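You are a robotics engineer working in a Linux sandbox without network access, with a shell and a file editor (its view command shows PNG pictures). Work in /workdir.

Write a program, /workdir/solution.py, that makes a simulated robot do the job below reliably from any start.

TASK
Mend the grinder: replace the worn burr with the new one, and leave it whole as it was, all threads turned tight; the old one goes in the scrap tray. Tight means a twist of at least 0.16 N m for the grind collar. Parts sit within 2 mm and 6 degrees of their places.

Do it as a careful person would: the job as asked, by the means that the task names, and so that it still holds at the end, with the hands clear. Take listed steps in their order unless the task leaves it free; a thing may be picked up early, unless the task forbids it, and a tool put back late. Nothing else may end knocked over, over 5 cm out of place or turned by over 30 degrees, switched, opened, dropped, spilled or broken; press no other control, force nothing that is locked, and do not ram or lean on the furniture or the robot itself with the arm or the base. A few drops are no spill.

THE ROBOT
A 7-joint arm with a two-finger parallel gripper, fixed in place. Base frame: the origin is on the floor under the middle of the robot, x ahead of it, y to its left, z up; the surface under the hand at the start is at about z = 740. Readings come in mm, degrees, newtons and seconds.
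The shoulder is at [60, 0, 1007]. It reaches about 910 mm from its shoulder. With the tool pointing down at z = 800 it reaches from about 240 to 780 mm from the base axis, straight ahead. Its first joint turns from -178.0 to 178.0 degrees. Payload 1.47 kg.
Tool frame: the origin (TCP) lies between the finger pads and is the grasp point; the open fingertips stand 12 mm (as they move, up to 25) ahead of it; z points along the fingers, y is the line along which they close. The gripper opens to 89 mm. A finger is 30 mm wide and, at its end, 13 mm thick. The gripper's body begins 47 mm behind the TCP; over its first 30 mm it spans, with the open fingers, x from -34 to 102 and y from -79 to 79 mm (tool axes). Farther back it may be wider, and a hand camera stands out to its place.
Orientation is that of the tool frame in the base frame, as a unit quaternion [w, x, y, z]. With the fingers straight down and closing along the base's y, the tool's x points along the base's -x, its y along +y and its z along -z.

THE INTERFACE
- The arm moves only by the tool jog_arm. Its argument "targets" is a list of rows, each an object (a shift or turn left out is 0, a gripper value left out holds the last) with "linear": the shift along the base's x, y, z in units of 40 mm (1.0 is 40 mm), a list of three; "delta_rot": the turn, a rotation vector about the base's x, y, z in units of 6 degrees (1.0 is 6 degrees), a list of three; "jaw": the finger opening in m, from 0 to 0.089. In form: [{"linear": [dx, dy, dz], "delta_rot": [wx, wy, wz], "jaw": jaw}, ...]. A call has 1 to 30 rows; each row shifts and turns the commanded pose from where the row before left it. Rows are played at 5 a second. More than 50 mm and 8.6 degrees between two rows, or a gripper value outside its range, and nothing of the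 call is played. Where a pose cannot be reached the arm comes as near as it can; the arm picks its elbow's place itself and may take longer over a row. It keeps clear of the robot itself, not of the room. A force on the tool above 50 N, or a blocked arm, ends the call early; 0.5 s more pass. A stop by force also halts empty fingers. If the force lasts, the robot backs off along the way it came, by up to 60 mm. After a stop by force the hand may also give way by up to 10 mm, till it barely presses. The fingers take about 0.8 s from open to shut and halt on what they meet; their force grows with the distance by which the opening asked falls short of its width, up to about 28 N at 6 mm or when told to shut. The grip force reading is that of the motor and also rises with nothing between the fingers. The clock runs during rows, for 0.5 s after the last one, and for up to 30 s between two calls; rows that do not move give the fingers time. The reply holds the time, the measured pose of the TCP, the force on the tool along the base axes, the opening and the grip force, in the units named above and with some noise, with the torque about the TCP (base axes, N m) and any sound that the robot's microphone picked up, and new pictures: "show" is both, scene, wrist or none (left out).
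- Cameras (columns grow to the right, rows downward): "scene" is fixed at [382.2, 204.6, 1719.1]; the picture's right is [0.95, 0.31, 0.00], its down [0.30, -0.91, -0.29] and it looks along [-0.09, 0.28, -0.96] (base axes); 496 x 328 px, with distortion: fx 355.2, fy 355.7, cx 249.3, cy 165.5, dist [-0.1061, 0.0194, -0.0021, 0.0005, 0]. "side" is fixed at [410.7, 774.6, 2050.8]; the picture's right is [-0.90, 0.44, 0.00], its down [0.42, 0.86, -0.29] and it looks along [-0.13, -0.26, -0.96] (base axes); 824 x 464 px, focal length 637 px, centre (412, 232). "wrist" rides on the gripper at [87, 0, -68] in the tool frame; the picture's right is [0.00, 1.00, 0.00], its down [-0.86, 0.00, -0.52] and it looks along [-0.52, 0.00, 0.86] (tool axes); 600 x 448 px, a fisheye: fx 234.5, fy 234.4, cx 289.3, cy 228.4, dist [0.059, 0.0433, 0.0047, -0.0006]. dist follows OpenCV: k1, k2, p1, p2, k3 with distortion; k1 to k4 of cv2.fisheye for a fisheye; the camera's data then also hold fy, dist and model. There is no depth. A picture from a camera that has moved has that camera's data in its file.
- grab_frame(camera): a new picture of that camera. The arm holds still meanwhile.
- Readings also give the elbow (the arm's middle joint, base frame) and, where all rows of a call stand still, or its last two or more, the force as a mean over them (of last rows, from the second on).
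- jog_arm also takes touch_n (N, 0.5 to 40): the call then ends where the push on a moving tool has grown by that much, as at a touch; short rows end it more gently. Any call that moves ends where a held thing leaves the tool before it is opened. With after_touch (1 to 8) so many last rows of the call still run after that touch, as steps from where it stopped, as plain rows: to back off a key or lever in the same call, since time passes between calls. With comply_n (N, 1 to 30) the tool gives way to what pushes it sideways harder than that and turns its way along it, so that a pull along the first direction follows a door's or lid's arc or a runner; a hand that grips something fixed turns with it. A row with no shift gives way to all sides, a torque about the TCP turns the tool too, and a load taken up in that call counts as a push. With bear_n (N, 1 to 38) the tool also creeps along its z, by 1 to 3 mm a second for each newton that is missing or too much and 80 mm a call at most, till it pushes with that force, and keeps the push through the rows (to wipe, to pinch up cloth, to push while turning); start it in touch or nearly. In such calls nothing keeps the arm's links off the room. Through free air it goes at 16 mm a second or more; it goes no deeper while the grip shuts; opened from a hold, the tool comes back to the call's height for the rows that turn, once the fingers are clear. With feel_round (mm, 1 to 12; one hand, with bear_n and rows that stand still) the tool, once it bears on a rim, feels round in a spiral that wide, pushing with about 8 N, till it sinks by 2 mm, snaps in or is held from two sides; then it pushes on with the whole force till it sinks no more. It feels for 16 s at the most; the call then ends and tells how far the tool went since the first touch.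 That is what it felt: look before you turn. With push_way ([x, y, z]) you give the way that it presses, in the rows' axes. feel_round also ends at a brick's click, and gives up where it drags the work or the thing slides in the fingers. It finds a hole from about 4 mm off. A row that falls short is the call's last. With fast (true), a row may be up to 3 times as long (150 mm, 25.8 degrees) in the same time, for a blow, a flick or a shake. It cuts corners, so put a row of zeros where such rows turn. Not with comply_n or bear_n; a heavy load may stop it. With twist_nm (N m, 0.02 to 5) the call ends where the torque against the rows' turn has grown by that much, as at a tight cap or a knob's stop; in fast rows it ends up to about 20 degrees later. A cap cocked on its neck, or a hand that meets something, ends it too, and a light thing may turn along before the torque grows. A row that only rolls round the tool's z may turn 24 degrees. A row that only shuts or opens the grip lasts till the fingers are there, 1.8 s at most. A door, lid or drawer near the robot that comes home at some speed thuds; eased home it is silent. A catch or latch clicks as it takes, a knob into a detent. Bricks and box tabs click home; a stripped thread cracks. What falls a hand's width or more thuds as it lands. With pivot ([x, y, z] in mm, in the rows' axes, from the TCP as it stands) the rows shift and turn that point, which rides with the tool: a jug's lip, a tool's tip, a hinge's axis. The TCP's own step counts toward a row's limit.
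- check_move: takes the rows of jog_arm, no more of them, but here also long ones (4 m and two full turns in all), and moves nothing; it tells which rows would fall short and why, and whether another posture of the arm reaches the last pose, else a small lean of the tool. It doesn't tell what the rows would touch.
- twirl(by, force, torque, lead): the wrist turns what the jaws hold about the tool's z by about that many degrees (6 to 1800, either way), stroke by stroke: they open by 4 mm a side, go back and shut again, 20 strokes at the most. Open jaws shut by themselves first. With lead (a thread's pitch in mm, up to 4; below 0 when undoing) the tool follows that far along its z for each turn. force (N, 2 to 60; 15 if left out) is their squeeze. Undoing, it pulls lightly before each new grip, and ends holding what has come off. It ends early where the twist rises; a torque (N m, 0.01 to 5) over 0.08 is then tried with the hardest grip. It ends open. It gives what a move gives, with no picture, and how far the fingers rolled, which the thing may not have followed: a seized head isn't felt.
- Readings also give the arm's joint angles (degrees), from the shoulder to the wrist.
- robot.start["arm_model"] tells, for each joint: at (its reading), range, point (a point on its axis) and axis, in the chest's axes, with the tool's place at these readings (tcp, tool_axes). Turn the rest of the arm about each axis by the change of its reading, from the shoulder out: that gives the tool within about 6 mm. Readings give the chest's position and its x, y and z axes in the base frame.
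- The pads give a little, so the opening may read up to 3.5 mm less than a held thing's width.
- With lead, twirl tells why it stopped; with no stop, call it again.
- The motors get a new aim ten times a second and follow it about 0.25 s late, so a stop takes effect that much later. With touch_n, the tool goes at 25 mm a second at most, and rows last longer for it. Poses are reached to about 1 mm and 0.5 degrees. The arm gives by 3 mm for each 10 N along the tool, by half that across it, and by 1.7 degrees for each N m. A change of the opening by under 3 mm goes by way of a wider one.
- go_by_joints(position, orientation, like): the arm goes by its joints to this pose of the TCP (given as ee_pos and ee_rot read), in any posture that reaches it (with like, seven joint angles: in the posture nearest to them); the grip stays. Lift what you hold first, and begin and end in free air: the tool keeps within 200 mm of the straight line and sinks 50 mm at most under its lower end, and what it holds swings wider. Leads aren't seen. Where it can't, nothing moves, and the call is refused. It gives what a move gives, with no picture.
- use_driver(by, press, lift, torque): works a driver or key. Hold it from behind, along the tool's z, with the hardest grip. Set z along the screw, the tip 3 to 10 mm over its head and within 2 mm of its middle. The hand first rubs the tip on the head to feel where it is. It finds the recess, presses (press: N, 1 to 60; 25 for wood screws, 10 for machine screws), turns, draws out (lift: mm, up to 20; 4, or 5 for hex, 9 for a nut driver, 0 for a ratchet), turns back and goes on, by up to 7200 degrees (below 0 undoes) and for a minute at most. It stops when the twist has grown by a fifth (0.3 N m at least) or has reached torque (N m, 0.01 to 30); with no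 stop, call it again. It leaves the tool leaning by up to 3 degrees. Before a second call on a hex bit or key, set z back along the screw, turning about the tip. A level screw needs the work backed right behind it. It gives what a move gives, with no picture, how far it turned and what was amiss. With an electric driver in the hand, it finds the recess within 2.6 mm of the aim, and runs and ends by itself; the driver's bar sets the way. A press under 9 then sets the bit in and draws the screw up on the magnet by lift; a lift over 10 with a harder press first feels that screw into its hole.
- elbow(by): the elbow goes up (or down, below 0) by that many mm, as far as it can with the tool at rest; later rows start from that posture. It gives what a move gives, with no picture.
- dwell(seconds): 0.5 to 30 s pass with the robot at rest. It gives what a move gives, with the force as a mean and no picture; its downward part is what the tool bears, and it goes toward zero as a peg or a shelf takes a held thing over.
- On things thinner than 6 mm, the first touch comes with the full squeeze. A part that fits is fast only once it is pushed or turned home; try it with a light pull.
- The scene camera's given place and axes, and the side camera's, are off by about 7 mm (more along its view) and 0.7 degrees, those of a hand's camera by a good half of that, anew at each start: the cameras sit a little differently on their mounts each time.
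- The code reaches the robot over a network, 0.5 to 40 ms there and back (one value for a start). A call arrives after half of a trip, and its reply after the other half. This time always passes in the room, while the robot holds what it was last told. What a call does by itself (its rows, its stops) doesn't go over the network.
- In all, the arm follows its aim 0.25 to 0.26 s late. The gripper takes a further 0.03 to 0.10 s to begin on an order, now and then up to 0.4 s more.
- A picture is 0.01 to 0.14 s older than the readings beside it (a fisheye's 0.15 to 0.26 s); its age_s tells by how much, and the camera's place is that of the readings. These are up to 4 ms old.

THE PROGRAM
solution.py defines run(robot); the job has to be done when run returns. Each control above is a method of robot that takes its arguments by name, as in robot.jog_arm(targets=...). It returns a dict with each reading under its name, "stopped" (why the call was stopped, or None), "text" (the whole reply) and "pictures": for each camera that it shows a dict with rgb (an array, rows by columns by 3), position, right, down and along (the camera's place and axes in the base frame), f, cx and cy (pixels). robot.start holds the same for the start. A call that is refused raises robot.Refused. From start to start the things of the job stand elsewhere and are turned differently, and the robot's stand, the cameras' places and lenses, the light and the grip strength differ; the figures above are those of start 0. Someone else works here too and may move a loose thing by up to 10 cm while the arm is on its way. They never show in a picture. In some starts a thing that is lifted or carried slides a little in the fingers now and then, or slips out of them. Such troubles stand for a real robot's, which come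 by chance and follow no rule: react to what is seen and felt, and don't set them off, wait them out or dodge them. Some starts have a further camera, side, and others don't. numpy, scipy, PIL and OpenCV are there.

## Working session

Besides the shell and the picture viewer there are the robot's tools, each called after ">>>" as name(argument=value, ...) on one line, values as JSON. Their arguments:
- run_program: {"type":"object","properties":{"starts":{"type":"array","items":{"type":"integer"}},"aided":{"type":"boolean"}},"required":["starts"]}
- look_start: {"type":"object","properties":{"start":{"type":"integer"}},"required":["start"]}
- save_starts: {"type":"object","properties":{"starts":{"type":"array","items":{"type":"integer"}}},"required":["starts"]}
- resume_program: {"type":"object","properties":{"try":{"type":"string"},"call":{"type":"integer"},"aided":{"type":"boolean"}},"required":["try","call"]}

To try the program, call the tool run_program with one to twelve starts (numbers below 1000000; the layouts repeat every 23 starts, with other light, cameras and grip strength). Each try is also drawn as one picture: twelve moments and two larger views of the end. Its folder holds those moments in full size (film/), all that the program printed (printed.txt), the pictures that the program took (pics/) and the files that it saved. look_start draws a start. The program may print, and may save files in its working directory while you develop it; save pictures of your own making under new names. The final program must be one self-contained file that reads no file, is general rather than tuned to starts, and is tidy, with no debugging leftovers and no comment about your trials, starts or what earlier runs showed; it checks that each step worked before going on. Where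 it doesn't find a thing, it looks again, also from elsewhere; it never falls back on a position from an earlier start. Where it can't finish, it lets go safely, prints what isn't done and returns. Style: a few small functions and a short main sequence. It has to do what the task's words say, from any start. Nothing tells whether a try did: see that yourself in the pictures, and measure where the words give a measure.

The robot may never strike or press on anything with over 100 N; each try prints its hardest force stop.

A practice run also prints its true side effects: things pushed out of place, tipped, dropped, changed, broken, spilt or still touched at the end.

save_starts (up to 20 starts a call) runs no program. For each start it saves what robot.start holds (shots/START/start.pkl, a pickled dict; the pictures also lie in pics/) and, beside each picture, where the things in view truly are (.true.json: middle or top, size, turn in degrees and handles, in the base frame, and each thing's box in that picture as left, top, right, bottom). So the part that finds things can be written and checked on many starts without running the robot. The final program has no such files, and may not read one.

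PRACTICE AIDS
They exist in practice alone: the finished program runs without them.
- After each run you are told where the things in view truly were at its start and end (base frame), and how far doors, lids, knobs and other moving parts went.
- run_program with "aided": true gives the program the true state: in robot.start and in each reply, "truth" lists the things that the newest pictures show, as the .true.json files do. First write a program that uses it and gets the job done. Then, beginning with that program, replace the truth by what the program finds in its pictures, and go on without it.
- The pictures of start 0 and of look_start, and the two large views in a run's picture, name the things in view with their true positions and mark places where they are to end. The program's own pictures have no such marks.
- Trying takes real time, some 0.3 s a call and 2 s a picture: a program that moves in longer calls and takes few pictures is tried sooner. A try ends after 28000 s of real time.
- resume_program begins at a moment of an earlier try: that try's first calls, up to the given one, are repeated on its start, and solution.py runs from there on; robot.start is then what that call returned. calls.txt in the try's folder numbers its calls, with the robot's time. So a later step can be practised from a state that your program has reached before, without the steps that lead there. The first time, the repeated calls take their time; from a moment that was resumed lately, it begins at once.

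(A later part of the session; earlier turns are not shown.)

```bash
cd /workdir; ls; wc -l src/*.py solution.py; cat src/job.py
```

```text
__pycache__
camlib.py
cross_048.pkl
cross_049.pkl
data.py
e1.py
e10.py
e11.py
e2.py
e3.py
e4.py
e5.py
e6.py
e7.py
e8.py
e9.py
final1.py
final2.py
funnel180.pkl
lf.py
lib.py
lib_old.py
ls_starts.py
mk.sh
mos.py
mounts.pkl
pic.py
pics
rep.py
rp.py
runs
shots
slips.py
solution.py
src
start0
t1.py
t10.py
t11.py
t12.py
t13.py
t14.py
t15.py
t16.py
t17.py
t18.py
t19.py
t2.py
t20.py
t21.py
t22.py
t23.py
t24.py
t25.py
t26.py
t27.py
t28.py
t29.py
t3.py
t30.py
t31.py
t32.py
t33.py
t34.py
t35.py
t36.py
t37.py
t38.py
t39.py
t4.py
t40.py
t41.py
t42.py
t5.py
t6.py
t7.py
t8.py
t9.py
trays.pkl
v
    45 src/dbg.py
    61 src/head.py
    47 src/ins.py
   530 src/job.py
   409 src/job0.py
   380 src/job1.py
   478 src/job2.py
   484 src/job3.py
   492 src/job4.py
   106 src/motion.py
    94 src/motion0.py
   101 src/motion1.py
     1 src/plan.py
   288 src/vision.py
    66 src/vision0.py
   275 src/vision1.py
    76 src/x1.py
    34 src/x2.py
    24 src/x3.py
    12 src/x4.py
    33 src/x5.py
    19 src/x6.py
    21 src/x7.py
    14 src/x8.py
    16 src/x9.py
   985 solution.py
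  5091 total

# ---------------------------------------------------------------- finding things

def pulled_in(place, limit):
    """The level position of the place, brought within that distance of the shoulder."""
    return SHOULDER + (place[:2] - SHOULDER) * min(1, limit / apart(place, SHOULDER))


def opening_for(part):
    return 2 * part.radius + 20


def grip_pose(part, place, yaw, pitch):
    """The pose that has the pads on the part's axis, with the fingertips as low as when they point down."""
    pads = place + UP * (part.grip - 16 + 15 * abs(np.sin(np.radians(pitch))))
    return pose_for(pads, (0, 0, 16), yaw, pitch)


class Bench:
    """Knows where things are, and looks for them."""

    def __init__(self, robot):
        self.robot, self.hand = robot, Hand(robot)
        self.mount = np.zeros(6)
        self.axis = self.map = self.tray = None
        self.places = {}
        self.facing = defaultdict(float)  # each part's turn from the way it sits in the grinder
        self.slots = 0.0
        self.views = []  # those of the last search
        self.bumps = []  # where the fingertips were when they met something on the way to a part

    def on_grinder(self, part):
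        return part in self.places and self.places[part][2] > HOLDER_TOP - 8

    def seat_error(self, part):
        return np.linalg.norm(self.places[part] - np.r_[self.axis[:2], part.seat])

    def taken_places(self, part):
        return [place for other, place in self.places.items() if other is not part] + [self.axis]

    def safe_height(self):
        """The TCP's height at which the fingers, and what they hold, pass over everything."""
        top = max([HOLDER_TOP] + [place[2] for place in self.places.values()])
        held = self.hand.held
        return top + (held.height + held.grip + 36 if held else 52)

    def travel(self, pose):
        """Goes over the pose, or to it if it is high enough."""
        hand, height = self.hand, self.safe_height()
        if hand.aim[2] < height - 3:
            hand.move(z=height, step=30)
        if apart(hand.aim, pose) > 2 or abs(hand.aim[3:] - pose[3:]).max() > 1 or pose[2] > hand.aim[2]:
            require(hand.move(pose, z=max(height, pose[2]), step=30), "the hand's way is blocked or out of reach")

    def can_go(self, pose, *further):
        over = np.r_[pose[:2], max(pose[2], self.safe_height()), pose[3:]]
        return easy_yaw(pose) + 180 < MAST_BEARING and self.hand.can_reach(over, pose, *further)

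    def room(self, pose, opening, part=None, strangers=()):
        """The least distance between the hand at this pose and the things about it, other than the part."""
        points = hand_outline(pose, opening)
        posts = [[*place, other.radius] for other, place in self.places.items() if other is not part]
        posts += [[*self.axis[:2] + (0, behind), TABLE + height, radius] for behind, height, radius in GRINDER_BODY]
        posts += [[*thing[:2], TABLE + 75, 20] for thing in strangers]
        posts += [[*point, 3] for point in (self.tray.rim if self.tray else [])]
        posts = np.array(posts + [[*point, 15] for point in self.bumps])[:, None]
        gaps = np.maximum(apart(points, posts) - posts[..., 3], points[:, 2] - posts[..., 2])
        return min(gaps.min(), np.min(self.map.read(self.map.from_tall, points) + 0.25 * (points[:, 2] - TABLE)))

    def roomiest(self, pose_at, opening, part, wanted_yaw, yaw_step=15):
        """Of the poses pose_at(yaw, pitch), a reachable one with room about it, near to the wanted yaw."""
        easy = easy_yaw(pose_at(wanted_yaw, 0))
        yaws = [yaw for yaw in wanted_yaw + np.arange(-360, 361, yaw_step) if abs(yaw - easy) < 150]
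        poses = [pose_at(yaw, pitch) for yaw in yaws for pitch in (0, 8, -8, 16, -16, 24, 32, 40)]
        poses.sort(key=lambda pose: abs(pose[3] - wanted_yaw) / 40 + abs(pose[4]) / 2 - min(self.room(pose, opening, part), 22))
        pose = next(filter(self.can_go, poses), None)
        require(pose is not None, f"the place for the {part.name} is out of reach")
        return pose

    def picture(self, poses=()):
        """A hand camera picture from the first of the poses that is free, or else from where the hand is."""
        for pose in poses:
            if (self.map is None or self.room(pose, 89) > 10) and self.can_go(pose):
                self.travel(pose)
                break
        self.hand.play([STILL] * 2)
        return {**self.robot.grab_frame(camera="wrist")["pictures"]["wrist"], "tcp": self.hand.pose[:3]}

    def look_down_on(self, place):
        """A view with the camera straight over the place, or as near to it as the arm reaches."""
        over = np.r_[pulled_in(place, 760), self.safe_height()]
        poses = (pose_for(over, (CAMERA_REACH, 0, 0), easy_yaw(over) + turn) for turn in (0, 45, -45, 90, -90))
        return View(self.picture(poses), self.mount)

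    def pictures_round(self, place, height, turns, offset=0):
        poses = [pose_for(np.r_[place[:2], height], (offset, 0, 0), easy_yaw(place) + turn) for turn in turns]
        return [self.picture([np.r_[pulled_in(pose, 620 if height > 1000 else 690), pose[2:]]]) for pose in poses]

    def find_grinder(self):
        """Finds the funnel in the first pictures, or else in new ones from other places."""
        home = np.r_[pulled_in(self.hand.pose, 500) - SHOULDER, 0]
        views = [View(picture) for picture in self.robot.start["pictures"].values()]
        for swing in (0, -30, 30, -60, 60):
            for guess in funnel_guesses(views):
                with suppress(Trouble):
                    return self.learn_grinder(guess)
            lookout = SHOULDER + Rotation.from_euler("z", swing, degrees=True).apply(home)[:2]
            views = [View(picture) for picture in self.pictures_round(lookout, TABLE + 340, (-70, 70))]
            views.append(View(self.robot.grab_frame(camera="scene")["pictures"]["scene"]))
        raise Trouble("the grinder is not to be seen")

    def learn_grinder(self, guess):
        """Learns from the funnel's rim, near the guess, where the grinder is and how the hand camera sits."""
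        high = []
        for turn, reach in ((0, 45), (-110, 25), (110, 25)):
            high += self.pictures_round(guess, TABLE + 310, [turn])
            seen = find_bore(View(high[-1]), FUNNEL, guess, reach)
            require(seen is not None, "the funnel is not here")
            guess = at_height(View(high[-1]).origin, seen, FUNNEL.seat)
        low = self.pictures_round(guess, FUNNEL.seat + 40, (110, 0, -110))
        over = self.pictures_round(guess, FUNNEL.seat + 50, (-60, 60), CAMERA_REACH)
        self.mount, self.axis = calibrate(high + low + over, guess)
        self.places = {part: np.r_[self.axis[:2], part.seat] for part in (FUNNEL, COLLAR, RETAINER, WORN_BURR)}
        self.survey(high)

    def survey(self, pictures=None):
        pictures = pictures or self.pictures_round(self.axis, TABLE + 310, (-110, 0, 110))
        views = [View(picture, self.mount) for picture in pictures]
        self.map = TableMap(views, self.axis)
        trays = [tray for tray in (find_tray(view, self.axis, 450) for view in views) if tray]
        self.tray = max(trays, key=lambda tray: tray.whole, default=self.tray)

    def lookouts(self, part):
        """Where to look for a part: where it was, at each thing that is not accounted for, and round the grinder."""
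        near = self.places.get(part, self.axis)
        if part in self.places:
            yield near
            self.survey()
        done = self.taken_places(part)
        for thing in [*sorted(self.map.things, key=lambda thing: apart(thing, near)), *(self.axis + 75 * SPOKES[::30])]:
            fresh = min(apart(thing, np.array(done))) > 38
            if fresh and apart(thing, near) < 380 and self.map.read(self.map.from_tall, thing) > 6:
                done.append(thing)
                yield thing
        yield self.axis
        self.survey()

    def faces(self, part, near):
        """Places where a view from straight above this spot seems to show the part upright."""
        view = self.look_down_on(near)
        self.views.append(view)
        searches = [(np.r_[self.axis[:2], part.seat + rise], 26) for rise in (0, 12) if apart(near, self.axis) < 38]
        for search in searches + [(np.r_[near[:2], TABLE + part.height], 130)]:
            place = find_face(view, part, *search)
            if place is not None and apart(place, view.origin) > 5:
                view = self.look_down_on(place)
                place = find_face(view, part, np.r_[place[:2], search[0][2]], 12)
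            if place is not None and (search[0][2] > HOLDER_TOP or apart(place, self.axis) > 45):
                if part is NEW_BURR:
                    self.facing[part] = bright_pair(view, place - 14 * UP, np.linspace(21, 22.6, 5))[0] - self.slots
                yield at_height(view.origin, place, search[0][2])

    def sightings(self, part):
        """Where the part seems to stand upright. A sighting that does not hold is followed by a second look there."""
        self.views = []
        for near in self.lookouts(part):
            for place in self.faces(part, near):
                yield place
                yield from self.faces(part, place)

    def hover(self, pose, opening):
        """Goes to just over the pose, with the fingers that far open."""
        self.hand.open(opening)
        self.travel(pose)
        if self.hand.move(pose, z=pose[2] + 75, step=20):
            self.hand.move(pose, z=pose[2] + 45, touch_n=6)

    def find_upright(self, part, turn):
        """Hovers over the part, takes its exact place from a second view and gives the pose to grip it in, or None."""
        for place in self.sightings(part):
            self.places[part] = place
            if self.on_grinder(part):
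                pose = grip_pose(part, place, easy_yaw(place) + turn, 0)
            else:
                wanted = nearest_turn(easy_yaw(self.axis) + self.facing[part], easy_yaw(place), part.symmetry)
                pose = self.roomiest(lambda yaw, pitch: grip_pose(part, place, yaw, pitch), opening_for(part), part, wanted)
            self.hover(pose, opening_for(part))
            place = cross_sight(View(self.picture(), self.mount), part, place)
            if place is not None and place[2] >= TABLE + part.height:
                self.places[part] = place
                return grip_pose(part, place, *pose[3:5])
        return None

    def find_askew(self, part):
        """Hovers over the part if it hangs askew on the one under it, and gives the pose to grip it in, or None."""
        view, leaning = self.look_down_on(self.axis), part._replace(tilts=(15, 25, 35, 45))
        match = match_outline(view, leaning, self.axis, 25, floor=part.seat - part.height)
        if match.score < 0.7:
            return None
        place = np.r_[match.middle[:2], part.seat]
        self.places[part] = place + UP * ON_THREAD
        x, y, _ = place - self.axis
        pose = grip_pose(part, place - 2 * UP, nearest_turn(np.degrees(np.arctan2(y, x)), easy_yaw(place), 180), 0)
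        self.hover(pose, 89)
        return pose

    def find_tumbled(self, part):
        """How the part lies: the outline in the last search's views that holds best from above and from aside."""
        taken, matches = self.taken_places(part), []
        guesses = [match_outline(view, part, view.origin, 70, taken) for view in self.views]
        for guess in sorted(guesses, key=lambda guess: -guess.score):
            fresh = all(apart(guess.middle, match.middle) > 20 for match in matches)
            in_tray = self.tray and apart(guess.middle, self.tray.middle) < 70
            if fresh and len(matches) < 4 and (in_tray or self.map.read(self.map.on_table, guess.middle) > 0.25):
                match = match_outline(self.look_down_on(guess.middle), part, guess.middle, 15, taken)
                across = nearest_turn(match.bearing + 90, easy_yaw(match.middle), 180)
                aside = View(self.picture([np.r_[match.middle[:2], self.safe_height(), across, 0, 0]]), self.mount)
                check = match_outline(aside, part, match.middle, 4, taken)
                matches.append(match._replace(score=(match.score + check.score) / 2))
        match = max(matches, key=lambda match: match.score, default=None)
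        require(match and match.score > 0.47, f"the {part.name} is not to be found")
        self.places[part] = np.r_[match.middle[:2], TABLE + part.height]
        return match

    def look_at_tray(self):
        """Finds the tray afresh."""
        for attempt in range(6):
            if self.tray is None or attempt == 3:
                self.survey()
            if self.tray:
                view = self.look_down_on(self.tray.middle)
                self.tray = find_tray(view, self.tray.middle, 200)
                if self.tray and self.tray.whole and apart(pulled_in(self.tray.middle, 760), view.origin) < 30:
                    return self.tray
        raise Trouble("the scrap tray is not to be found")

    def find_slots(self):
        view = self.look_down_on(self.axis)
        self.slots, contrast = bright_pair(view, np.r_[self.axis[:2], HOLDER_TOP], np.linspace(19, 20.5, 5))
        require(contrast > 15, "the burr holder's slots do not show")

    def free_spots(self, part):
        """Places that were bare, the best first: near the grinder, but not crowded and not near the table's front edge."""
        points, room = self.map.points[::6, ::6], self.map.room[::6, ::6]
        for place in self.taken_places(part):
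            room = np.minimum(room, apart(points, place) - 30)
        if self.tray:
            room = np.minimum(room, apart(points, self.tray.middle) - 65)
        free = (room > 52) & (apart(points, self.axis) > 125) & (apart(points, SHOULDER) < 690)
        cost = apart(points, self.axis) + (apart(self.axis, SHOULDER) - apart(points, SHOULDER)).clip(0) + 5 * (68 - room).clip(0)
        return points[free][np.argsort(cost[free])]

    def working_yaw(self, spot, part, tipping):
        """A yaw at which the hand has room at the spot to set the part down, or to tip it; None if there is none."""
        turns, pitches = ((70, 55, 85), (0, *STEEPEST)) if tipping else ((0, 45, 90), [0])
        strangers = self.map.things[apart(self.map.things, self.places.get(part, spot)) > 38]
        for yaw in easy_yaw(spot) + np.outer(turns, (1, -1)).ravel():
            poses = [np.r_[spot[:2], TABLE + 27, yaw, pitch, 0] for pitch in pitches]
            if all(self.room(pose, opening_for(part), part, strangers) > 14 for pose in poses) and self.can_go(*poses):
                return yaw
        return None

    def free_place(self, part, tipping=False):
        """A place for the part on the bare table, and a yaw at which the hand has room there."""
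        occupied = []
        for spot in self.free_spots(part):
            if all(apart(spot, other) > 45 for other in occupied) and (yaw := self.working_yaw(spot, part, tipping)) is not None:
                if is_bare(self.look_down_on(spot), spot):
                    return spot + UP * part.height, yaw
                occupied.append(spot)
        raise Trouble(f"there is no free place for the {part.name}")


# ---------------------------------------------------------------- the job

class Mender(Bench):
    """Handles the parts."""

    def __init__(self, robot):
        super().__init__(robot)
        self.carried = None  # the part that was last lifted, until it is let go
        self.offset = self.pitch = None  # its place in tool axes, and the hand's pitch at which it is upright
        self.tried = set()  # the parts whose fitting has been begun
        self.twist = 0.0  # what the grind collar was tightened with

    def grasp(self, part, pose):
        hand = self.hand
        if not hand.move(pose, z=pose[2] + 2, step=5, touch_n=6):
            tips = [(0, side * (hand.reply["width"] / 2 + 6), 12) for side in (-1, 1)]
            self.bumps += list(hand.pose[:3] + attitude(hand.pose).apply(tips))
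            raise Trouble(f"something is in the way of the {part.name}")
        hand.centre_on(pose)
        hand.close_on(part)
        self.offset = attitude(hand.pose).inv().apply(self.places[part] - hand.pose[:3]) * (1, 0, 1)
        self.pitch = pose[4]

    def lift(self, part, pose):
        hand = self.hand
        self.grasp(part, pose)
        if part is COLLAR and self.seat_error(part) < ON_THREAD:
            self.unscrew()
        self.carried = part
        self.facing[part] -= hand.pose[3]
        del self.places[part]
        if not hand.move(z=hand.aim[2] + 26, step=5, loaded=True, touch_n=15):
            self.release(opening_for(part))
            raise Trouble(f"the {part.name} is stuck")

    def release(self, opening):
        hand, pose = self.hand, self.hand.pose
        self.places[self.carried] = pose[:3] + attitude(pose).apply(self.offset)
        self.facing[self.carried] += pose[3]
        self.carried = None
        hand.open(opening)
        hand.move(z=hand.aim[2] + 30, step=8)

    def lower(self, pose):
        """Brings the held part down at the pose until it stands."""
        hand = self.hand
        self.travel(pose)
        hand.move(pose, z=pose[2] + 35, step=30)
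        if hand.move(pose, z=pose[2] + 12, step=5, touch_n=4):
            hand.move(pose, z=pose[2] - 8, step=3, touch_n=3)
        require(hand.pose[2] < pose[2] + 20, f"something is under the {self.carried.name}")

    def put_down(self, place, opening):
        self.lower(self.roomiest(lambda yaw, pitch: pose_for(place, self.offset, yaw, self.pitch + pitch),
                                 opening, self.carried, self.hand.aim[3]))
        self.release(opening)

    def tip_over(self, part, middle, turn, height):
        """Tips the part between the fingers by that turn about their line; its middle then rests at that height."""
        hand, yaw = self.hand, self.hand.aim[3]
        rising = np.sign(turn) * attitude(np.r_[middle, yaw, 0, 0]).apply((1, 0, 0))
        pose = np.r_[(middle + rising * np.clip(25 - height, 0, 12))[:2], TABLE + 29, yaw, np.mean(STEEPEST) - turn / 2, 0]
        hand.open(hand.reply["width"] + 10)
        hand.move(pose, z=pose[2] + 8, turn=6)
        hand.move(pose, step=3, touch_n=4)
        hand.close_on(part)
        offset = attitude(hand.pose).inv().apply(middle - hand.pose[:3])
        goal = pose_for(np.r_[middle[:2], TABLE + height], offset, yaw, pose[4] + turn)
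        hand.move(z=pose[2] + 26, step=8)
        hand.move(goal, z=goal[2] + 26, turn=6)
        hand.move(goal, z=goal[2] - 8, step=3, touch_n=3)

    def tumbled_grip(self, part, match):
        """Hovers over the tumbled part; gives a pose with the fingers across it, or at its ends for want of room."""
        low, place = part._replace(grip=min(30 - part.height, 14)), self.places[part]
        yaws = [nearest_turn(match.bearing + turn, easy_yaw(place), 180) for turn in (0, 90)]
        poses = (self.roomiest(lambda yaw, pitch: grip_pose(low, place, yaw, pitch), opening_for(part), part,
                               wanted, 15 if match.tilt == 180 else 180) for wanted in yaws)
        pose = max(poses, key=lambda pose: min(self.room(pose, opening_for(part), part), 2))
        self.hover(pose, opening_for(part))
        return pose

    def set_upright(self, part, match):
        """Brings a tumbled part to where the hand has room, and tips it back there."""
        place = self.places[part]
        yaw = self.working_yaw(place, part, tipping=True)
        if yaw is None:
            place, yaw = self.free_place(part, tipping=True)
        pose = self.tumbled_grip(part, match)
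        self.lift(part, pose)
        self.lower(pose_for(place, self.offset, yaw, self.pitch))
        self.carried, self.places[part] = None, place
        if match.tilt == 180:
            self.tip_over(part, np.r_[place[:2], match.middle[2]], 90, part.radius)
            self.tip_over(part, np.r_[place[:2], TABLE + part.radius], 90, part.height / 2)
        elif way := round(np.cos(np.radians(pose[3] + 180 - match.bearing))):
            self.tip_over(part, np.r_[place[:2], match.middle[2]], way * match.tilt, part.height / 2)
        self.let_go()

    def find(self, part, turn=0):
        """The pose to grip the part in, with the hand just over it. A good part that has tumbled is set upright first."""
        for _ in range(4):
            pose = self.find_upright(part, turn)
            if pose is None and part in UNDER:
                pose = self.find_askew(part)
            if pose is not None:
                return pose
            match = self.find_tumbled(part)
            if part is WORN_BURR:
                return self.tumbled_grip(part, match)
            self.set_upright(part, match)
        raise Trouble(f"the {part.name} does not stand upright")

    def insert(self):
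        """Lowers the held part into the grinder the way round that it sat, and lets go where it rests."""
        hand, part = self.hand, self.carried
        easy, thread = easy_yaw(self.axis), THREAD_TURN if part is COLLAR else 0
        yaw = np.clip(nearest_turn(thread - self.facing[part], easy, part.symmetry), easy - 155, easy + 155)
        pose = pose_for(np.r_[self.axis[:2], part.seat + THREAD_RISE * thread], self.offset, yaw, self.pitch)
        above = pose + np.r_[UP, 0, 0, 0] * (part.entry + 4)
        self.travel(pose)
        for tolerance in (2.2, 2.2, 16):  # the last allows for a part that has slid down in the fingers
            if hand.move(above, step=5, touch_n=4):
                hand.centre_on(above)
                hand.move(pose, z=pose[2] - 4, step=2.5, touch_n=4)
            if hand.pose[2] < pose[2] + tolerance:
                hand.centre_on(np.r_[pose[:2], hand.pose[2] + 0.5, pose[3:]])
                return self.release(opening_for(part))
            hand.move(z=hand.aim[2] + 8, step=4)
        raise Trouble(f"the {part.name} does not go in")

    def regrip(self, yaw, z):
        """Takes a fresh hold of the collar at that yaw."""
        hand = self.hand
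        if abs(hand.aim[3] - yaw) > 10:
            hand.open(2 * COLLAR.radius + 12)
            hand.move(yaw=yaw, turn=22)
            hand.centre_on(np.r_[self.axis[:2], z, yaw, 0, 0])
            hand.close_on(COLLAR)

    def turn_collar(self, by, turn, twist):
        """Turns the gripped collar, following its thread. Tells whether it went all the way."""
        hand, before = self.hand, self.hand.aim
        done = hand.move(z=before[2] + THREAD_RISE * by, yaw=before[3] + by, turn=turn, rest=2, loaded=True, twist_nm=twist)
        self.facing[COLLAR] += hand.aim[3] - before[3]
        return done

    def unscrew(self):
        """Turns the collar until a light pull finds it free."""
        hand, height = self.hand, self.hand.aim[2]
        for stroke in range(1, 8):
            self.regrip(easy_yaw(self.axis) - 140, height)
            require(self.turn_collar(280, 12, 0.9), "the grind collar will not turn")
            height = hand.aim[2]
            if stroke * 280 > THREAD_TURN and hand.move(z=height + 10, step=2.5, loaded=True, touch_n=8):
                return
        raise Trouble("the grind collar does not come off")

    def tighten(self):
        """Turns the collar down in strokes until it resists, then in small nudges until it is tight."""
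        hand, start = self.hand, easy_yaw(self.axis) + 140
        self.grasp(COLLAR, self.check_seat(COLLAR, ON_THREAD, 140))
        for _ in range(16):
            if hand.aim[3] < start - 200:
                self.regrip(start, hand.aim[2])
            if not self.turn_collar(-135, 6, 0.15) or hand.reply["torque"][2] > 0.13:
                break
        for _ in range(14):
            if hand.reply["torque"][2] > TIGHT:
                break
            self.turn_collar(-2.5, 6, 0.3)
        self.twist = hand.reply["torque"][2]
        hand.open(opening_for(COLLAR))
        require(self.twist > TIGHT, "the grind collar does not get tight")

    def check_seat(self, part, tolerance, turn=0):
        """Makes sure by sight that the part sits in the grinder; gives the pose to grip it in."""
        pose = self.find(part, turn)
        require(self.seat_error(part) < tolerance, f"the {part.name} does not sit right")
        return pose

    def let_go(self):
        """Frees the hand, raises it and turns the fingers down."""
        hand = self.hand
        if self.carried and hand.held:
            with suppress(Trouble):
                self.put_down(self.free_place(self.carried)[0], opening_for(self.carried))
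        if self.carried:
            self.release(opening_for(self.carried))
        else:
            hand.open(min(89, hand.reply["width"] + 12))
        hand.move(z=max(hand.aim[2], self.safe_height()), step=10, touch_n=15)
        hand.move(np.r_[hand.aim[:4], 0, 0])

    # Each of these steps looks at how things stand, so it can be tried again after a trouble.

    def take_off(self, part):
        place, _ = self.free_place(part)
        pose = self.find(part, -140 if part is COLLAR else 0)
        if self.on_grinder(part):
            self.lift(part, pose)
            self.put_down(place, opening_for(part))
            self.find(part)
        require(not self.on_grinder(part), f"the {part.name} is still on the grinder")

    def scrap_worn_burr(self):
        in_tray = self.look_at_tray().filled
        pose = self.find(WORN_BURR)
        if not in_tray or self.room(pose, opening_for(WORN_BURR), WORN_BURR) > 0:
            self.lift(WORN_BURR, pose)
            self.put_down(np.r_[self.look_at_tray().middle[:2], TRAY_FLOOR + WORN_BURR.height], 50)
        require(self.look_at_tray().filled, "the worn burr is not in the tray")

    def uncover_and_check(self, part):
        """Takes the part away again to see that the one under it has not been knocked, and refits that one if it has."""
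        self.take_off(part)
        self.find(UNDER[part])
        if self.seat_error(UNDER[part]) > SEATED:
            self.put_on(UNDER[part])

    def put_on(self, part):
        if part in self.tried and part in UNDER:
            self.uncover_and_check(part)
        self.tried.add(part)
        self.lift(part, self.find(part, -140 if part is COLLAR else 0))
        self.insert()
        if part is COLLAR:
            self.tighten()
        self.check_seat(part, SEATED)

    def insist(self, step, *arguments):
        for attempts_left in range(5, -1, -1):
            try:
                return step(*arguments)
            except (Trouble, self.robot.Refused) as trouble:
                self.let_go()
                if not attempts_left:
                    raise
                print(f"Trying again, as {trouble}.")


def run(robot):
    mender = Mender(robot)
    steps = [("find the grinder", mender.find_grinder),
             ("find the new burr", mender.find, NEW_BURR),
             *[(f"take off the {part.name}", mender.take_off, part) for part in (FUNNEL, COLLAR, RETAINER)],
             ("scrap the worn burr", mender.scrap_worn_burr),
             ("find the slots for the burr", mender.find_slots),
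             *[(f"put on the {part.name}", mender.put_on, part) for part in (NEW_BURR, RETAINER, COLLAR, FUNNEL)]]
    for number, (_, *step) in enumerate(steps):
        try:
            mender.insist(*step)
        except (Trouble, robot.Refused) as trouble:
            print(f"Stopped, as {trouble}. Not done: {', '.join(name for name, *_ in steps[number:])}.")
            return
    mender.hand.move(z=TABLE + 260)
    print(f"The grinder is mended, with its grind collar tightened to {mender.twist:.2f} N m.")
```

```bash
cd /workdir; cat src/head.py src/motion.py
```

```text
"""Mends the grinder: takes it apart, scraps the worn burr, fits the new one and puts it together again.

Lengths are in mm and angles in degrees, in the base frame. A hand pose is (x, y, z, yaw, pitch, roll),
with the fingers down at zero angles. The place of a part is the middle of its top face.
"""
from collections import defaultdict, namedtuple
from contextlib import suppress

import cv2
import numpy as np
from scipy import ndimage, optimize
from scipy.spatial.transform import Rotation

TABLE = 740.0
HOLDER_TOP = TABLE + 88
# The holder, the housing and the motor as round posts: how far behind the burr's axis, height and radius.
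GRINDER_BODY = (0, 88, 32), (0, 73, 48), (65, 54, 24), (100, 54, 26)
TRAY_FLOOR, TRAY_RIM, TRAY_SIZE = TABLE + 4, TABLE + 28, (100, 120)
THREAD_RISE, THREAD_TURN = 1.5 / 360, 1075  # mm for each degree, and degrees from loose to tight
TIGHT = 0.26  # N m, with a margin over the 0.16 asked for
SEATED, ON_THREAD = 1.6, 8  # how far from its seat a fitted part may be seen, and the collar while on its thread

# bore, radius, foot: the radii of its top opening, its body and its lower end; seat: its place's height in the grinder;
# entry: the depth of its close fit; grip: the TCP's height over its place; symmetry: the turn that leaves it as it was;
# redness: the range of log(red / green) seen from above; tilts: the ways it can come to rest, other than upright.
Part = namedtuple("Part", "name height bore radius foot seat entry grip symmetry redness tilts")
FUNNEL = Part("bean funnel", 52, 25.1, 27.5, 16, TABLE + 159, 10, -10, 360, (0.08, 0.7), (63, 90, 180))
COLLAR = Part("grind collar", 39, 18.6, 28.3, 28.3, TABLE + 117, 6, -9, 360, (-0.1, 0.75), (90, 180))
RETAINER = Part("burr retainer", 11, 14.1, 22.5, 22.5, TABLE + 104, 7, 14, 360, (0.25, 1.5), (90, 180))
WORN_BURR = Part("worn burr", 24, 15.15, 18.5, 18.5, TABLE + 100, 12, 15, 180, (0.2, 0.9), (90, 180))
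NEW_BURR = WORN_BURR._replace(name="new burr", redness=(-0.2, 0.15))
UNDER = {RETAINER: NEW_BURR, COLLAR: RETAINER, FUNNEL: COLLAR}
Match = namedtuple("Match", "score middle tilt bearing")
Tray = namedtuple("Tray", "middle rim whole filled")

UP = np.array([0, 0, 1.0])
SHOULDER = np.array([60.0, 0])
MAST_BEARING = 115  # beyond this bearing from the shoulder the forearm meets the robot's own mast
STEEPEST = (-25, 65)  # the pitches between which the hand clears the table
CAMERA_REACH = 87  # the hand camera stands this far out along the tool's x
CAMERA_SEAT = np.array([0, -39.3, -102.2])  # the same camera from the TCP, in its own axes
POINTING_DOWN = Rotation.from_quat([0, 1, 0, 0])
STILL = {"linear": [0, 0, 0]}
BEARINGS = np.arange(0, 360, 2)
SPOKES = np.c_[np.cos(np.radians(BEARINGS)), np.sin(np.radians(BEARINGS)), 0 * BEARINGS]


class Trouble(Exception):
    """A step did not work out."""


def require(condition, trouble):
    if not condition:
        raise Trouble(trouble)


def apart(a, b):
    """Level distance between points."""
    return np.linalg.norm(a[..., :2] - b[..., :2], axis=-1)


# ---------------------------------------------------------------- moving

def attitude(pose):
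    return Rotation.from_euler("ZYX", pose[3:], degrees=True) * POINTING_DOWN


def nearest_turn(angle, to, period):
    return angle + period * round((to - angle) / period)


def easy_yaw(place):
    """The yaw that leaves the last joint in the middle of its range here; the camera is then on the outer side."""
    x, y = place[:2] - SHOULDER
    return np.degrees(np.arctan2(y, x)) - 180


def pose_for(place, offset, yaw, pitch=0):
    """The hand pose that brings the point at this offset from the TCP, in tool axes, to the place."""
    pose = np.r_[place, yaw, pitch, 0]
    pose[:3] -= attitude(pose).apply(offset)
    return pose


def rows_between(start, goal, step, turn):
    change = goal - start
    count = int(np.ceil(max(1, np.linalg.norm(change[:3]) / step, np.linalg.norm(change[3:]) / turn)))
    turns = [attitude(start + change * k / count) for k in range(count + 1)]
    return [{"linear": (change[:3] / count / 40).tolist(), "delta_rot": ((b * a.inv()).as_rotvec(degrees=True) / 6).tolist()}
            for a, b in zip(turns, turns[1:])]


def hand_outline(pose, opening):
    """Points on the fingers, open and closing, the gripper's body, the camera and the wrist, at this pose."""
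    fingers = [(x, side * (opening / 2 + out), z) for x in (-15, 0, 15) for side in (-1, 1)
               for out, z in ((-6, 22), (3, 22), (13, 22), (20, 2), (24, -10), (36, -35))]
    body = [(x, y, -47) for x in (-34, 0, 34) for y in (-79, -40, 0, 40, 79)]
    camera = [(x, y, -47) for x in (60, 85, 110) for y in (-28, 0, 28)]
    inward = np.sin(np.radians(easy_yaw(pose) - pose[3]))
    neck = [(-50, y, z) for y in (-35, 0, 35) for z in (-120, -160)]
    wrist = [(x, y * inward, z) for x, y in ((-70, -45), (-70, 0), (-70, 45), (-70, 90), (-70, 135), (-30, 190), (20, 250))
             for z in (-200, -250, -300)]
    return pose[:3] + attitude(pose).apply(fingers + body + camera + neck + wrist)


class Hand:
    """Moves the tool to absolute poses by keeping track of the pose that the arm was last told."""

    def __init__(self, robot):
        self.robot, self.reply = robot, robot.start
        self.rough_yaw = easy_yaw(np.array(self.reply["ee_pos"])) - self.reply["joint angles"][6]
        self.aim, self.doubt = self.pose, 1.0
        self.held, self.held_width = None, 0

    @property
    def pose(self):
        w, x, y, z = self.reply["ee_rot"]
        angles = (Rotation.from_quat([x, y, z, w]) * POINTING_DOWN.inv()).as_euler("ZYX", degrees=True)
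        return np.r_[self.reply["ee_pos"], nearest_turn(angles[0], self.rough_yaw, 360), angles[1:]]

    def can_reach(self, *poses):
        rows = [row for a, b in zip((self.aim, *poses), poses) for row in rows_between(a, b, 400, 90)]
        return "would fall short" not in self.robot.check_move(targets=rows)

    def play(self, rows, **options):
        for first in range(0, len(rows), 30):
            self.reply = self.robot.jog_arm(targets=rows[first:first + 30], **options)
            if self.reply["stopped"] or "out of reach" in self.reply["text"]:
                return False
        return True

    def move(self, goal=None, z=None, yaw=None, step=40, turn=8, rest=0, loaded=False, **options):
        """Goes straight to the goal, or to that height or yaw. Tells whether it got there without a stop."""
        start, goal = self.aim, np.array(self.aim if goal is None else goal)
        goal[2:4] = goal[2] if z is None else z, goal[3] if yaw is None else yaw
        self.rough_yaw = (start[3] + goal[3]) / 2
        arrived = self.play(rows_between(start, goal, step, turn) + [STILL] * rest, **options)
        if not arrived or "bear_n" in options:
            self.aim, self.doubt = self.pose, 0.5
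        elif loaded:
            self.aim = goal
        else:
            scatter = (0.35 + min(np.linalg.norm(goal - start), 40) / 40) ** 2
            weight = self.doubt / (self.doubt + scatter)
            self.aim, self.doubt = goal + weight * (self.pose - goal), self.doubt * (1 - weight) + 0.01
        if self.held and self.reply["width"] < self.held_width - 8:
            part, self.held = self.held, None
            raise Trouble(f"the {part.name} slipped out of the fingers")
        return arrived

    def centre_on(self, goal):
        for _ in range(6):
            self.move(goal)
            if apart(self.pose, goal) < 0.45:
                break

    def open(self, opening):
        self.held = None
        self.play([{"jaw": opening / 1000}, STILL])

    def close_on(self, part):
        self.play([{"jaw": 0}, STILL, STILL])
        width = self.reply["width"]
        require(min(part.height, 2 * part.radius) - 4 < width < 2 * part.radius + 12, f"the fingers missed the {part.name}")
        self.held, self.held_width = part, min(width, 2 * part.radius)
```

```bash
cd /workdir; cat src/vision.py
```

```text
# ---------------------------------------------------------------- seeing

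def tones(colours):
    """Redness, yellowness and lightness, as logarithms."""
    red, green, blue = np.moveaxis(np.log(colours + 5), -1, 0)
    return np.array([red - green, green - blue, (red + green + blue) / 3])


def is_yellow(colours):
    red, yellow, light = tones(colours)
    return (yellow - red > 0.3) & (yellow > 0.35) & (light > 4.1)


def is_brown(colours):
    red, yellow, light = tones(colours)
    return (red > 0.14) & (yellow > 0.05) & (light < 4.1)


def has_colour(colours, part):
    redness = tones(colours)[0]
    return (redness > part.redness[0]) & (redness < part.redness[1])


class View:
    """A white-balanced picture and its camera. mount corrects the hand camera: a shift and a turn in its axes."""

    def __init__(self, picture, mount=np.zeros(6)):
        self.picture = picture
        image = picture["rgb"].astype(np.float32)
        red, yellow, light = tones(image)
        grey = (abs(red) < 0.2) & (abs(yellow) < 0.2) & (light > 3.8) & (light < 5.4)
        self.image = image * (120 / np.median(image[grey], axis=0) if grey.any() else 1)
        self.origin, self.axes = camera_of(picture, mount)

    def colours(self, points):
        """The colours at a 2-D array of points, NaN where the picture does not show them."""
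        lens, k = self.picture, self.picture.get("dist", [0] * 5)
        x, y, z = np.moveaxis((points - self.origin) @ self.axes.T, -1, 0)
        across = np.hypot(x, y) + 1e-9
        angle = np.arctan2(across, z)
        if lens.get("model") == "fisheye":
            scale, shown = angle * np.polyval([*k[3::-1], 1], angle ** 2) / across, angle < 1.1
        else:
            z = np.maximum(z, 1)
            scale, shown = np.polyval([k[4], k[1], k[0], 1], (across / z) ** 2) / z, angle < 0.9
        columns = np.where(shown, lens["cx"] + lens["f"] * scale * x, -9)
        rows = np.where(shown, lens["cy"] + lens.get("fy", lens["f"]) * scale * y, -9)
        return cv2.remap(self.image, np.float32(columns), np.float32(rows), cv2.INTER_LINEAR, borderValue=(np.nan,) * 3)


def camera_of(picture, mount):
    axes = np.array([picture[name] for name in ("right", "down", "along")])
    origin = picture["tcp"] + (CAMERA_SEAT + mount[:3]) @ axes if "tcp" in picture else np.array(picture["position"])
    return origin, Rotation.from_rotvec(mount[3:], degrees=True).as_matrix() @ axes


def at_height(origin, points, z):
    """Where the sight lines through the points pass the height z."""
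    return origin + (points - origin) * (z - origin[2]) / (points[..., 2:] - origin[2])


def grid(xy, z, half, cell):
    x, y = np.meshgrid(*[np.arange(-half, half + cell / 2, cell)] * 2)
    return np.stack([x + xy[0], y + xy[1], np.full(x.shape, z)], -1)


def peaks(score, points, floor, spacing=9):
    """The points at which the score peaks above the floor, best first."""
    score = score + 1e-9 * np.arange(score.size).reshape(score.shape)
    chosen = (score == ndimage.maximum_filter(score, spacing)) & (score > floor)
    return points[chosen][np.argsort(-score[chosen])]


def face_level(view, part, points):
    """A level that is higher on the part's top face than in its bore."""
    return np.sqrt(view.colours(points)) @ ((1, -0.4, 0) if part is RETAINER else (1, 0, 0))


def bore_guesses(view, part, near, reach):
    """Places at the height of near, and within reach of it, that are ringed like the part's bore."""
    points = grid(near, near[2], round(reach) + 32, 1.0)
    slope = np.nan_to_num(np.gradient(cv2.GaussianBlur(face_level(view, part, points), (5, 5), 1)))
    slope /= np.hypot(*slope) + 0.08
    outward = np.mgrid[-30:31, -30:31]
    distance = np.hypot(*outward) + 1e-9
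    band = np.exp(-0.5 * (distance - part.bore) ** 2)
    score = sum(cv2.filter2D(s, -1, band * o / distance / band.sum()) for s, o in zip(slope, outward))
    return peaks(score * (apart(points, near) <= reach), points, 0.12)[:4]


def bore_edge(view, part, place, reach):
    """Points of the bore's edge, looked for within reach of where it would be."""
    points = place + SPOKES[:, None] * (part.bore + np.arange(-reach - 1, reach + 1.05, 0.1))[:, None]
    slope = np.nan_to_num(ndimage.gaussian_filter1d(face_level(view, part, points), 4, order=1))[:, 10:-10]
    steepest = slope.argmax(1)
    clear = (steepest > 0) & (steepest < slope.shape[1] - 1) & (slope.max(1) > 0.012)
    return points[np.arange(len(points)), steepest + 10][clear]


def fit_bore(view, part, guess):
    """The place that fits the bore's edge best, height included, and the share of the edge that agrees."""
    place = guess
    for reach in (1.5, 1.2, 1.0):
        edge = bore_edge(view, part, place, reach)
        if len(edge) < 40:
            return place, 0
        fit = optimize.least_squares(lambda p: apart(at_height(view.origin, edge, p[2]), p) - part.bore,
                                     place, loss="cauchy", f_scale=0.3)
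        place = fit.x
    right_size = abs(place[2] - guess[2]) < 6 + 0.07 * (view.origin[2] - guess[2])
    return place, right_size * np.sum(abs(fit.fun) < 0.6) / len(SPOKES)


def find_bore(view, part, near, reach):
    """The part's place as one slanting view shows it, or None."""
    fits = [fit_bore(view, part, guess) for guess in bore_guesses(view, part, near, reach)]
    return next((place for place, share in fits if share > 0.45), None)


def find_face(view, part, near, reach):
    """The place of a top face with the part's bore, outline and colour, seen from above, or None."""
    for guess in bore_guesses(view, part, near, reach):
        place, share = fit_bore(view, part, guess)
        radii = np.arange(part.bore - 8, part.radius + 1.8, 0.2)
        colours = view.colours(place + SPOKES[:, None] * radii[:, None])
        step = np.linalg.norm(ndimage.gaussian_filter1d(np.sqrt(colours), 2, axis=1, order=1), axis=-1)
        outlined = np.mean(step[:, radii > part.radius - 1.3].max(1) > 0.08)
        band = radii < part.bore - 1.5 if part is FUNNEL else (radii > part.bore + 1) & (radii < part.radius - 1)
        if share > 0.6 and outlined > 0.5 and has_colour(colours[:, band], part).mean() > 0.85:
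            return place
    return None


def cross_sight(view, part, place):
    """The place seen from above, with the height that this slanting view gives it, or None if the part is not there."""
    places = place + UP * np.arange(-10, 16, 0.25)[:, None]
    near_side = SPOKES[SPOKES @ (view.origin - place) > -0.2 * apart(view.origin, place)]
    outside, inside = (face_level(view, part, places[:, None] + near_side * (part.bore + step)) for step in (0.6, -0.6))
    contrast = np.sqrt(np.nan_to_num(outside - inside).clip(0)).mean(1)
    seen = places[contrast.argmax()]
    on_table, seated = abs(seen[2] - TABLE - part.height) < 4, abs(seen[2] - part.seat) < 2.6
    seen[2] = TABLE + part.height if on_table else part.seat if seated else seen[2]
    return seen if contrast.max() > (0.7 if on_table else 0.97) else None


def rims(part, tilt, bearing):
    """Points on the part's rims, from its middle, when its top is tilted toward that bearing."""
    profile = (part.foot, -0.5), (part.radius - 1, -0.08), (part.radius, 0.5)
    circles = [SPOKES[::4] * radius + UP * part.height * z for radius, z in profile]
    return Rotation.from_euler("ZY", (bearing, tilt), degrees=True).apply(np.vstack(circles))


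def edge_field(image):
    """Edges as complex numbers at twice their direction, so that it does not matter which side is the brighter."""
    down, across = np.gradient(ndimage.gaussian_filter(np.atleast_3d(image), (1, 1, 0)), axis=(0, 1))
    return np.nan_to_num((across + 1j * down) ** 2).sum(-1)


def match_outline(view, part, near, reach, taken=(), floor=TABLE):
    """The way of lying on the floor height, within reach of near and off the taken places, that matches the view best."""
    points = grid(near, floor + 20, reach + 45, 1.0)
    allowed = np.all([apart(points, near) < reach] + [apart(points, place) > 40 for place in taken], axis=0)
    colours = view.colours(points)
    edges, coloured = edge_field(np.sqrt(colours)), np.float64(has_colour(colours, part) & ~is_yellow(colours))
    edges /= abs(edges) + 0.12 ** 2
    matches = []
    for tilt in part.tilts:
        for bearing in range(0, 360, 10) if tilt < 180 else [0]:
            body = rims(part, tilt, bearing)
            middle = np.r_[near[:2], floor - body[:, 2].min()]
            outline = at_height(view.origin, middle + body, floor + 20) - at_height(view.origin, middle, floor + 20)
            shape = cv2.fillConvexPoly(np.zeros((91, 91)), cv2.convexHull(np.int32((outline[:, :2] + 45) * 16)), 1, shift=4)
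            border, band = edge_field(shape), shape - ndimage.binary_erosion(shape, iterations=6)
            score = cv2.filter2D(edges.real, -1, border.real) + cv2.filter2D(edges.imag, -1, border.imag)
            score *= np.minimum(1, cv2.filter2D(coloured, -1, band) / band.sum() / 0.45) * allowed / abs(border).sum()
            best = np.unravel_index(score.argmax(), score.shape)
            matches.append(Match(score[best], at_height(view.origin, points[best], middle[2]), tilt, bearing))
    return max(matches, key=lambda match: match.score)


def bright_pair(view, centre, radii):
    """The bearing of two opposite bright patches (lugs or slots) on a circle, and how clearly they show."""
    ring = np.nan_to_num(view.colours(centre + SPOKES[:, None] * radii[:, None])).mean((1, 2))
    folded = ndimage.gaussian_filter1d(ring.reshape(2, -1).mean(0), 1.5, mode="wrap")
    rise = folded.max() - np.median(folded)
    weight = np.maximum(0, folded - folded.max() + rise / 2)
    return np.angle(weight @ np.exp(2j * np.radians(BEARINGS[:len(folded)])), deg=True) / 2, rise


def calibrate(pictures, place):
    """The hand camera's mount and the funnel's place that agree with its rim in all of these pictures."""
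    def misfit(guess):
        errors = [guess[:3] / 8, guess[3:6] / 0.8]
        for picture, rays in sights:
            origin, axes = camera_of(picture, guess[:6])
            errors.append(apart(at_height(origin, origin + rays @ axes, FUNNEL.seat), guess[6:8]) - guess[8])
        return np.concatenate(errors)

    guess = np.r_[np.zeros(6), place[:2], FUNNEL.bore]
    for reach in (22, 12, 3, 3):
        sights = []
        for picture in pictures:
            view = View(picture, guess[:6])
            seen = find_bore(view, FUNNEL, np.r_[guess[6:8], FUNNEL.seat], reach)
            if seen is not None:
                sights.append((picture, (bore_edge(view, FUNNEL, seen, 1.0) - view.origin) @ view.axes.T))
        require(len(sights) > len(pictures) / 2, "the funnel's rim does not show")
        fit = optimize.least_squares(misfit, guess, loss="soft_l1", f_scale=0.2)
        guess = fit.x
    require(np.median(abs(fit.fun)) < 0.5 and abs(guess[8] - FUNNEL.bore) < 1, "the views of the funnel disagree")
    return guess[:6], np.r_[guess[6:8], FUNNEL.seat]


def funnel_guesses(views):
    """Places within the arm's reach where the views show a dark brown disc at the funnel's height."""
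    points, score = grid(SHOULDER, FUNNEL.seat, 760, 4), 0
    for view in views:
        brown = np.float32(is_brown(view.colours(points)))
        score += np.maximum(0, ndimage.gaussian_filter(brown, 3) - 1.3 * ndimage.gaussian_filter(brown, 9))
    distance = apart(points, SHOULDER)
    return peaks(score * (distance > 300) * (distance < 720), points, 0.3, 25)[:4]


def find_tray(view, near, reach):
    """The largest yellow patch: its middle and rim, whether it has the tray's size, and whether something brown is in it."""
    points = grid(near, TRAY_RIM, reach, 2.0)
    colours = view.colours(points)
    outlines, _ = cv2.findContours(np.uint8(is_yellow(colours)), cv2.RETR_EXTERNAL, cv2.CHAIN_APPROX_NONE)
    outline = max(outlines, key=cv2.contourArea, default=None)
    if outline is None or cv2.contourArea(outline) < 800:
        return None
    box = cv2.minAreaRect(outline)
    inside = cv2.fillConvexPoly(np.zeros(points.shape[:2]), np.int32(cv2.boxPoints(box)), 1) > 0
    red, yellow, _ = (tone - np.nanmedian(tone) for tone in tones(colours[inside]))
    corners = points[0, 0] + 2 * np.c_[cv2.boxPoints(box), np.zeros(4)]
    return Tray(corners.mean(0), np.vstack(np.linspace(corners, np.roll(corners, 1, 0), 12)),
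                np.allclose(2 * np.sort(box[1]), TRAY_SIZE, atol=9), np.sum((red > 0.12) & (red - yellow > 0.2)) > 25)


def table_tones(view, points, sample):
    """Which points look like the bare table at the sample points, and which are pale."""
    colours = cv2.GaussianBlur(view.colours(points), (3, 3), 0)
    red, yellow, light = (tone - np.nanmedian(tone[sample]) for tone in tones(colours))
    plain = (abs(red) < 0.07) & (abs(yellow) < 0.07) & (abs(light) < 0.45) & (np.hypot(*np.gradient(light)) < 0.05)
    return plain, (light > 0.25) & (yellow < 0.3)


def is_bare(view, spot):
    points = grid(spot, TABLE, 51, 3.0)
    disc = apart(points, spot) < 49
    return table_tones(view, points, disc)[0][disc].mean() > 0.98


class TableMap:
    """What views from above show of the table round the grinder.

    room: how far the table is bare round each point; on_table: the share of its surroundings that is bare;
    from_tall: how far it is from anything large and pale, like the leaflet; things: the middles of what stands about.
    """

    def __init__(self, views, axis):
        self.points = points = grid(axis, TABLE, 450, 3.0)
        around, beyond = abs(apart(points, axis) - 120) < 50, apart(points, axis) > 135
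        bare = pale = False
        for view in views:
            plain, light = table_tones(view, points, around)
            bare |= large_patches(ndimage.binary_opening(plain, iterations=2), around)
            pale |= light
        tall = ndimage.binary_opening(large_patches(~bare & pale & beyond, beyond), iterations=4)
        self.room = 3 * depth_in(bare)
        self.from_tall = 3 * (depth_in(~tall) - depth_in(tall))
        self.on_table = ndimage.uniform_filter(np.float32(bare), 31)
        self.things = peaks(3 * ndimage.gaussian_filter(depth_in(~bare), 1) * (self.on_table > 0.3), points, 7, 13)

    def read(self, layer, points):
        cells = (np.atleast_2d(points)[:, 1::-1] - self.points[0, 0, 1::-1]) / 3
        return ndimage.map_coordinates(layer, cells.T, order=1, mode="nearest")


def large_patches(mask, zone):
    """The patches of the mask that cover over 400 cells of the zone."""
    patches, count = ndimage.label(mask)
    return mask & (np.bincount(patches[zone], minlength=count + 1) > 400)[patches]


def depth_in(mask):
    return ndimage.distance_transform_edt(np.pad(mask, 1))[1:-1, 1:-1]
```

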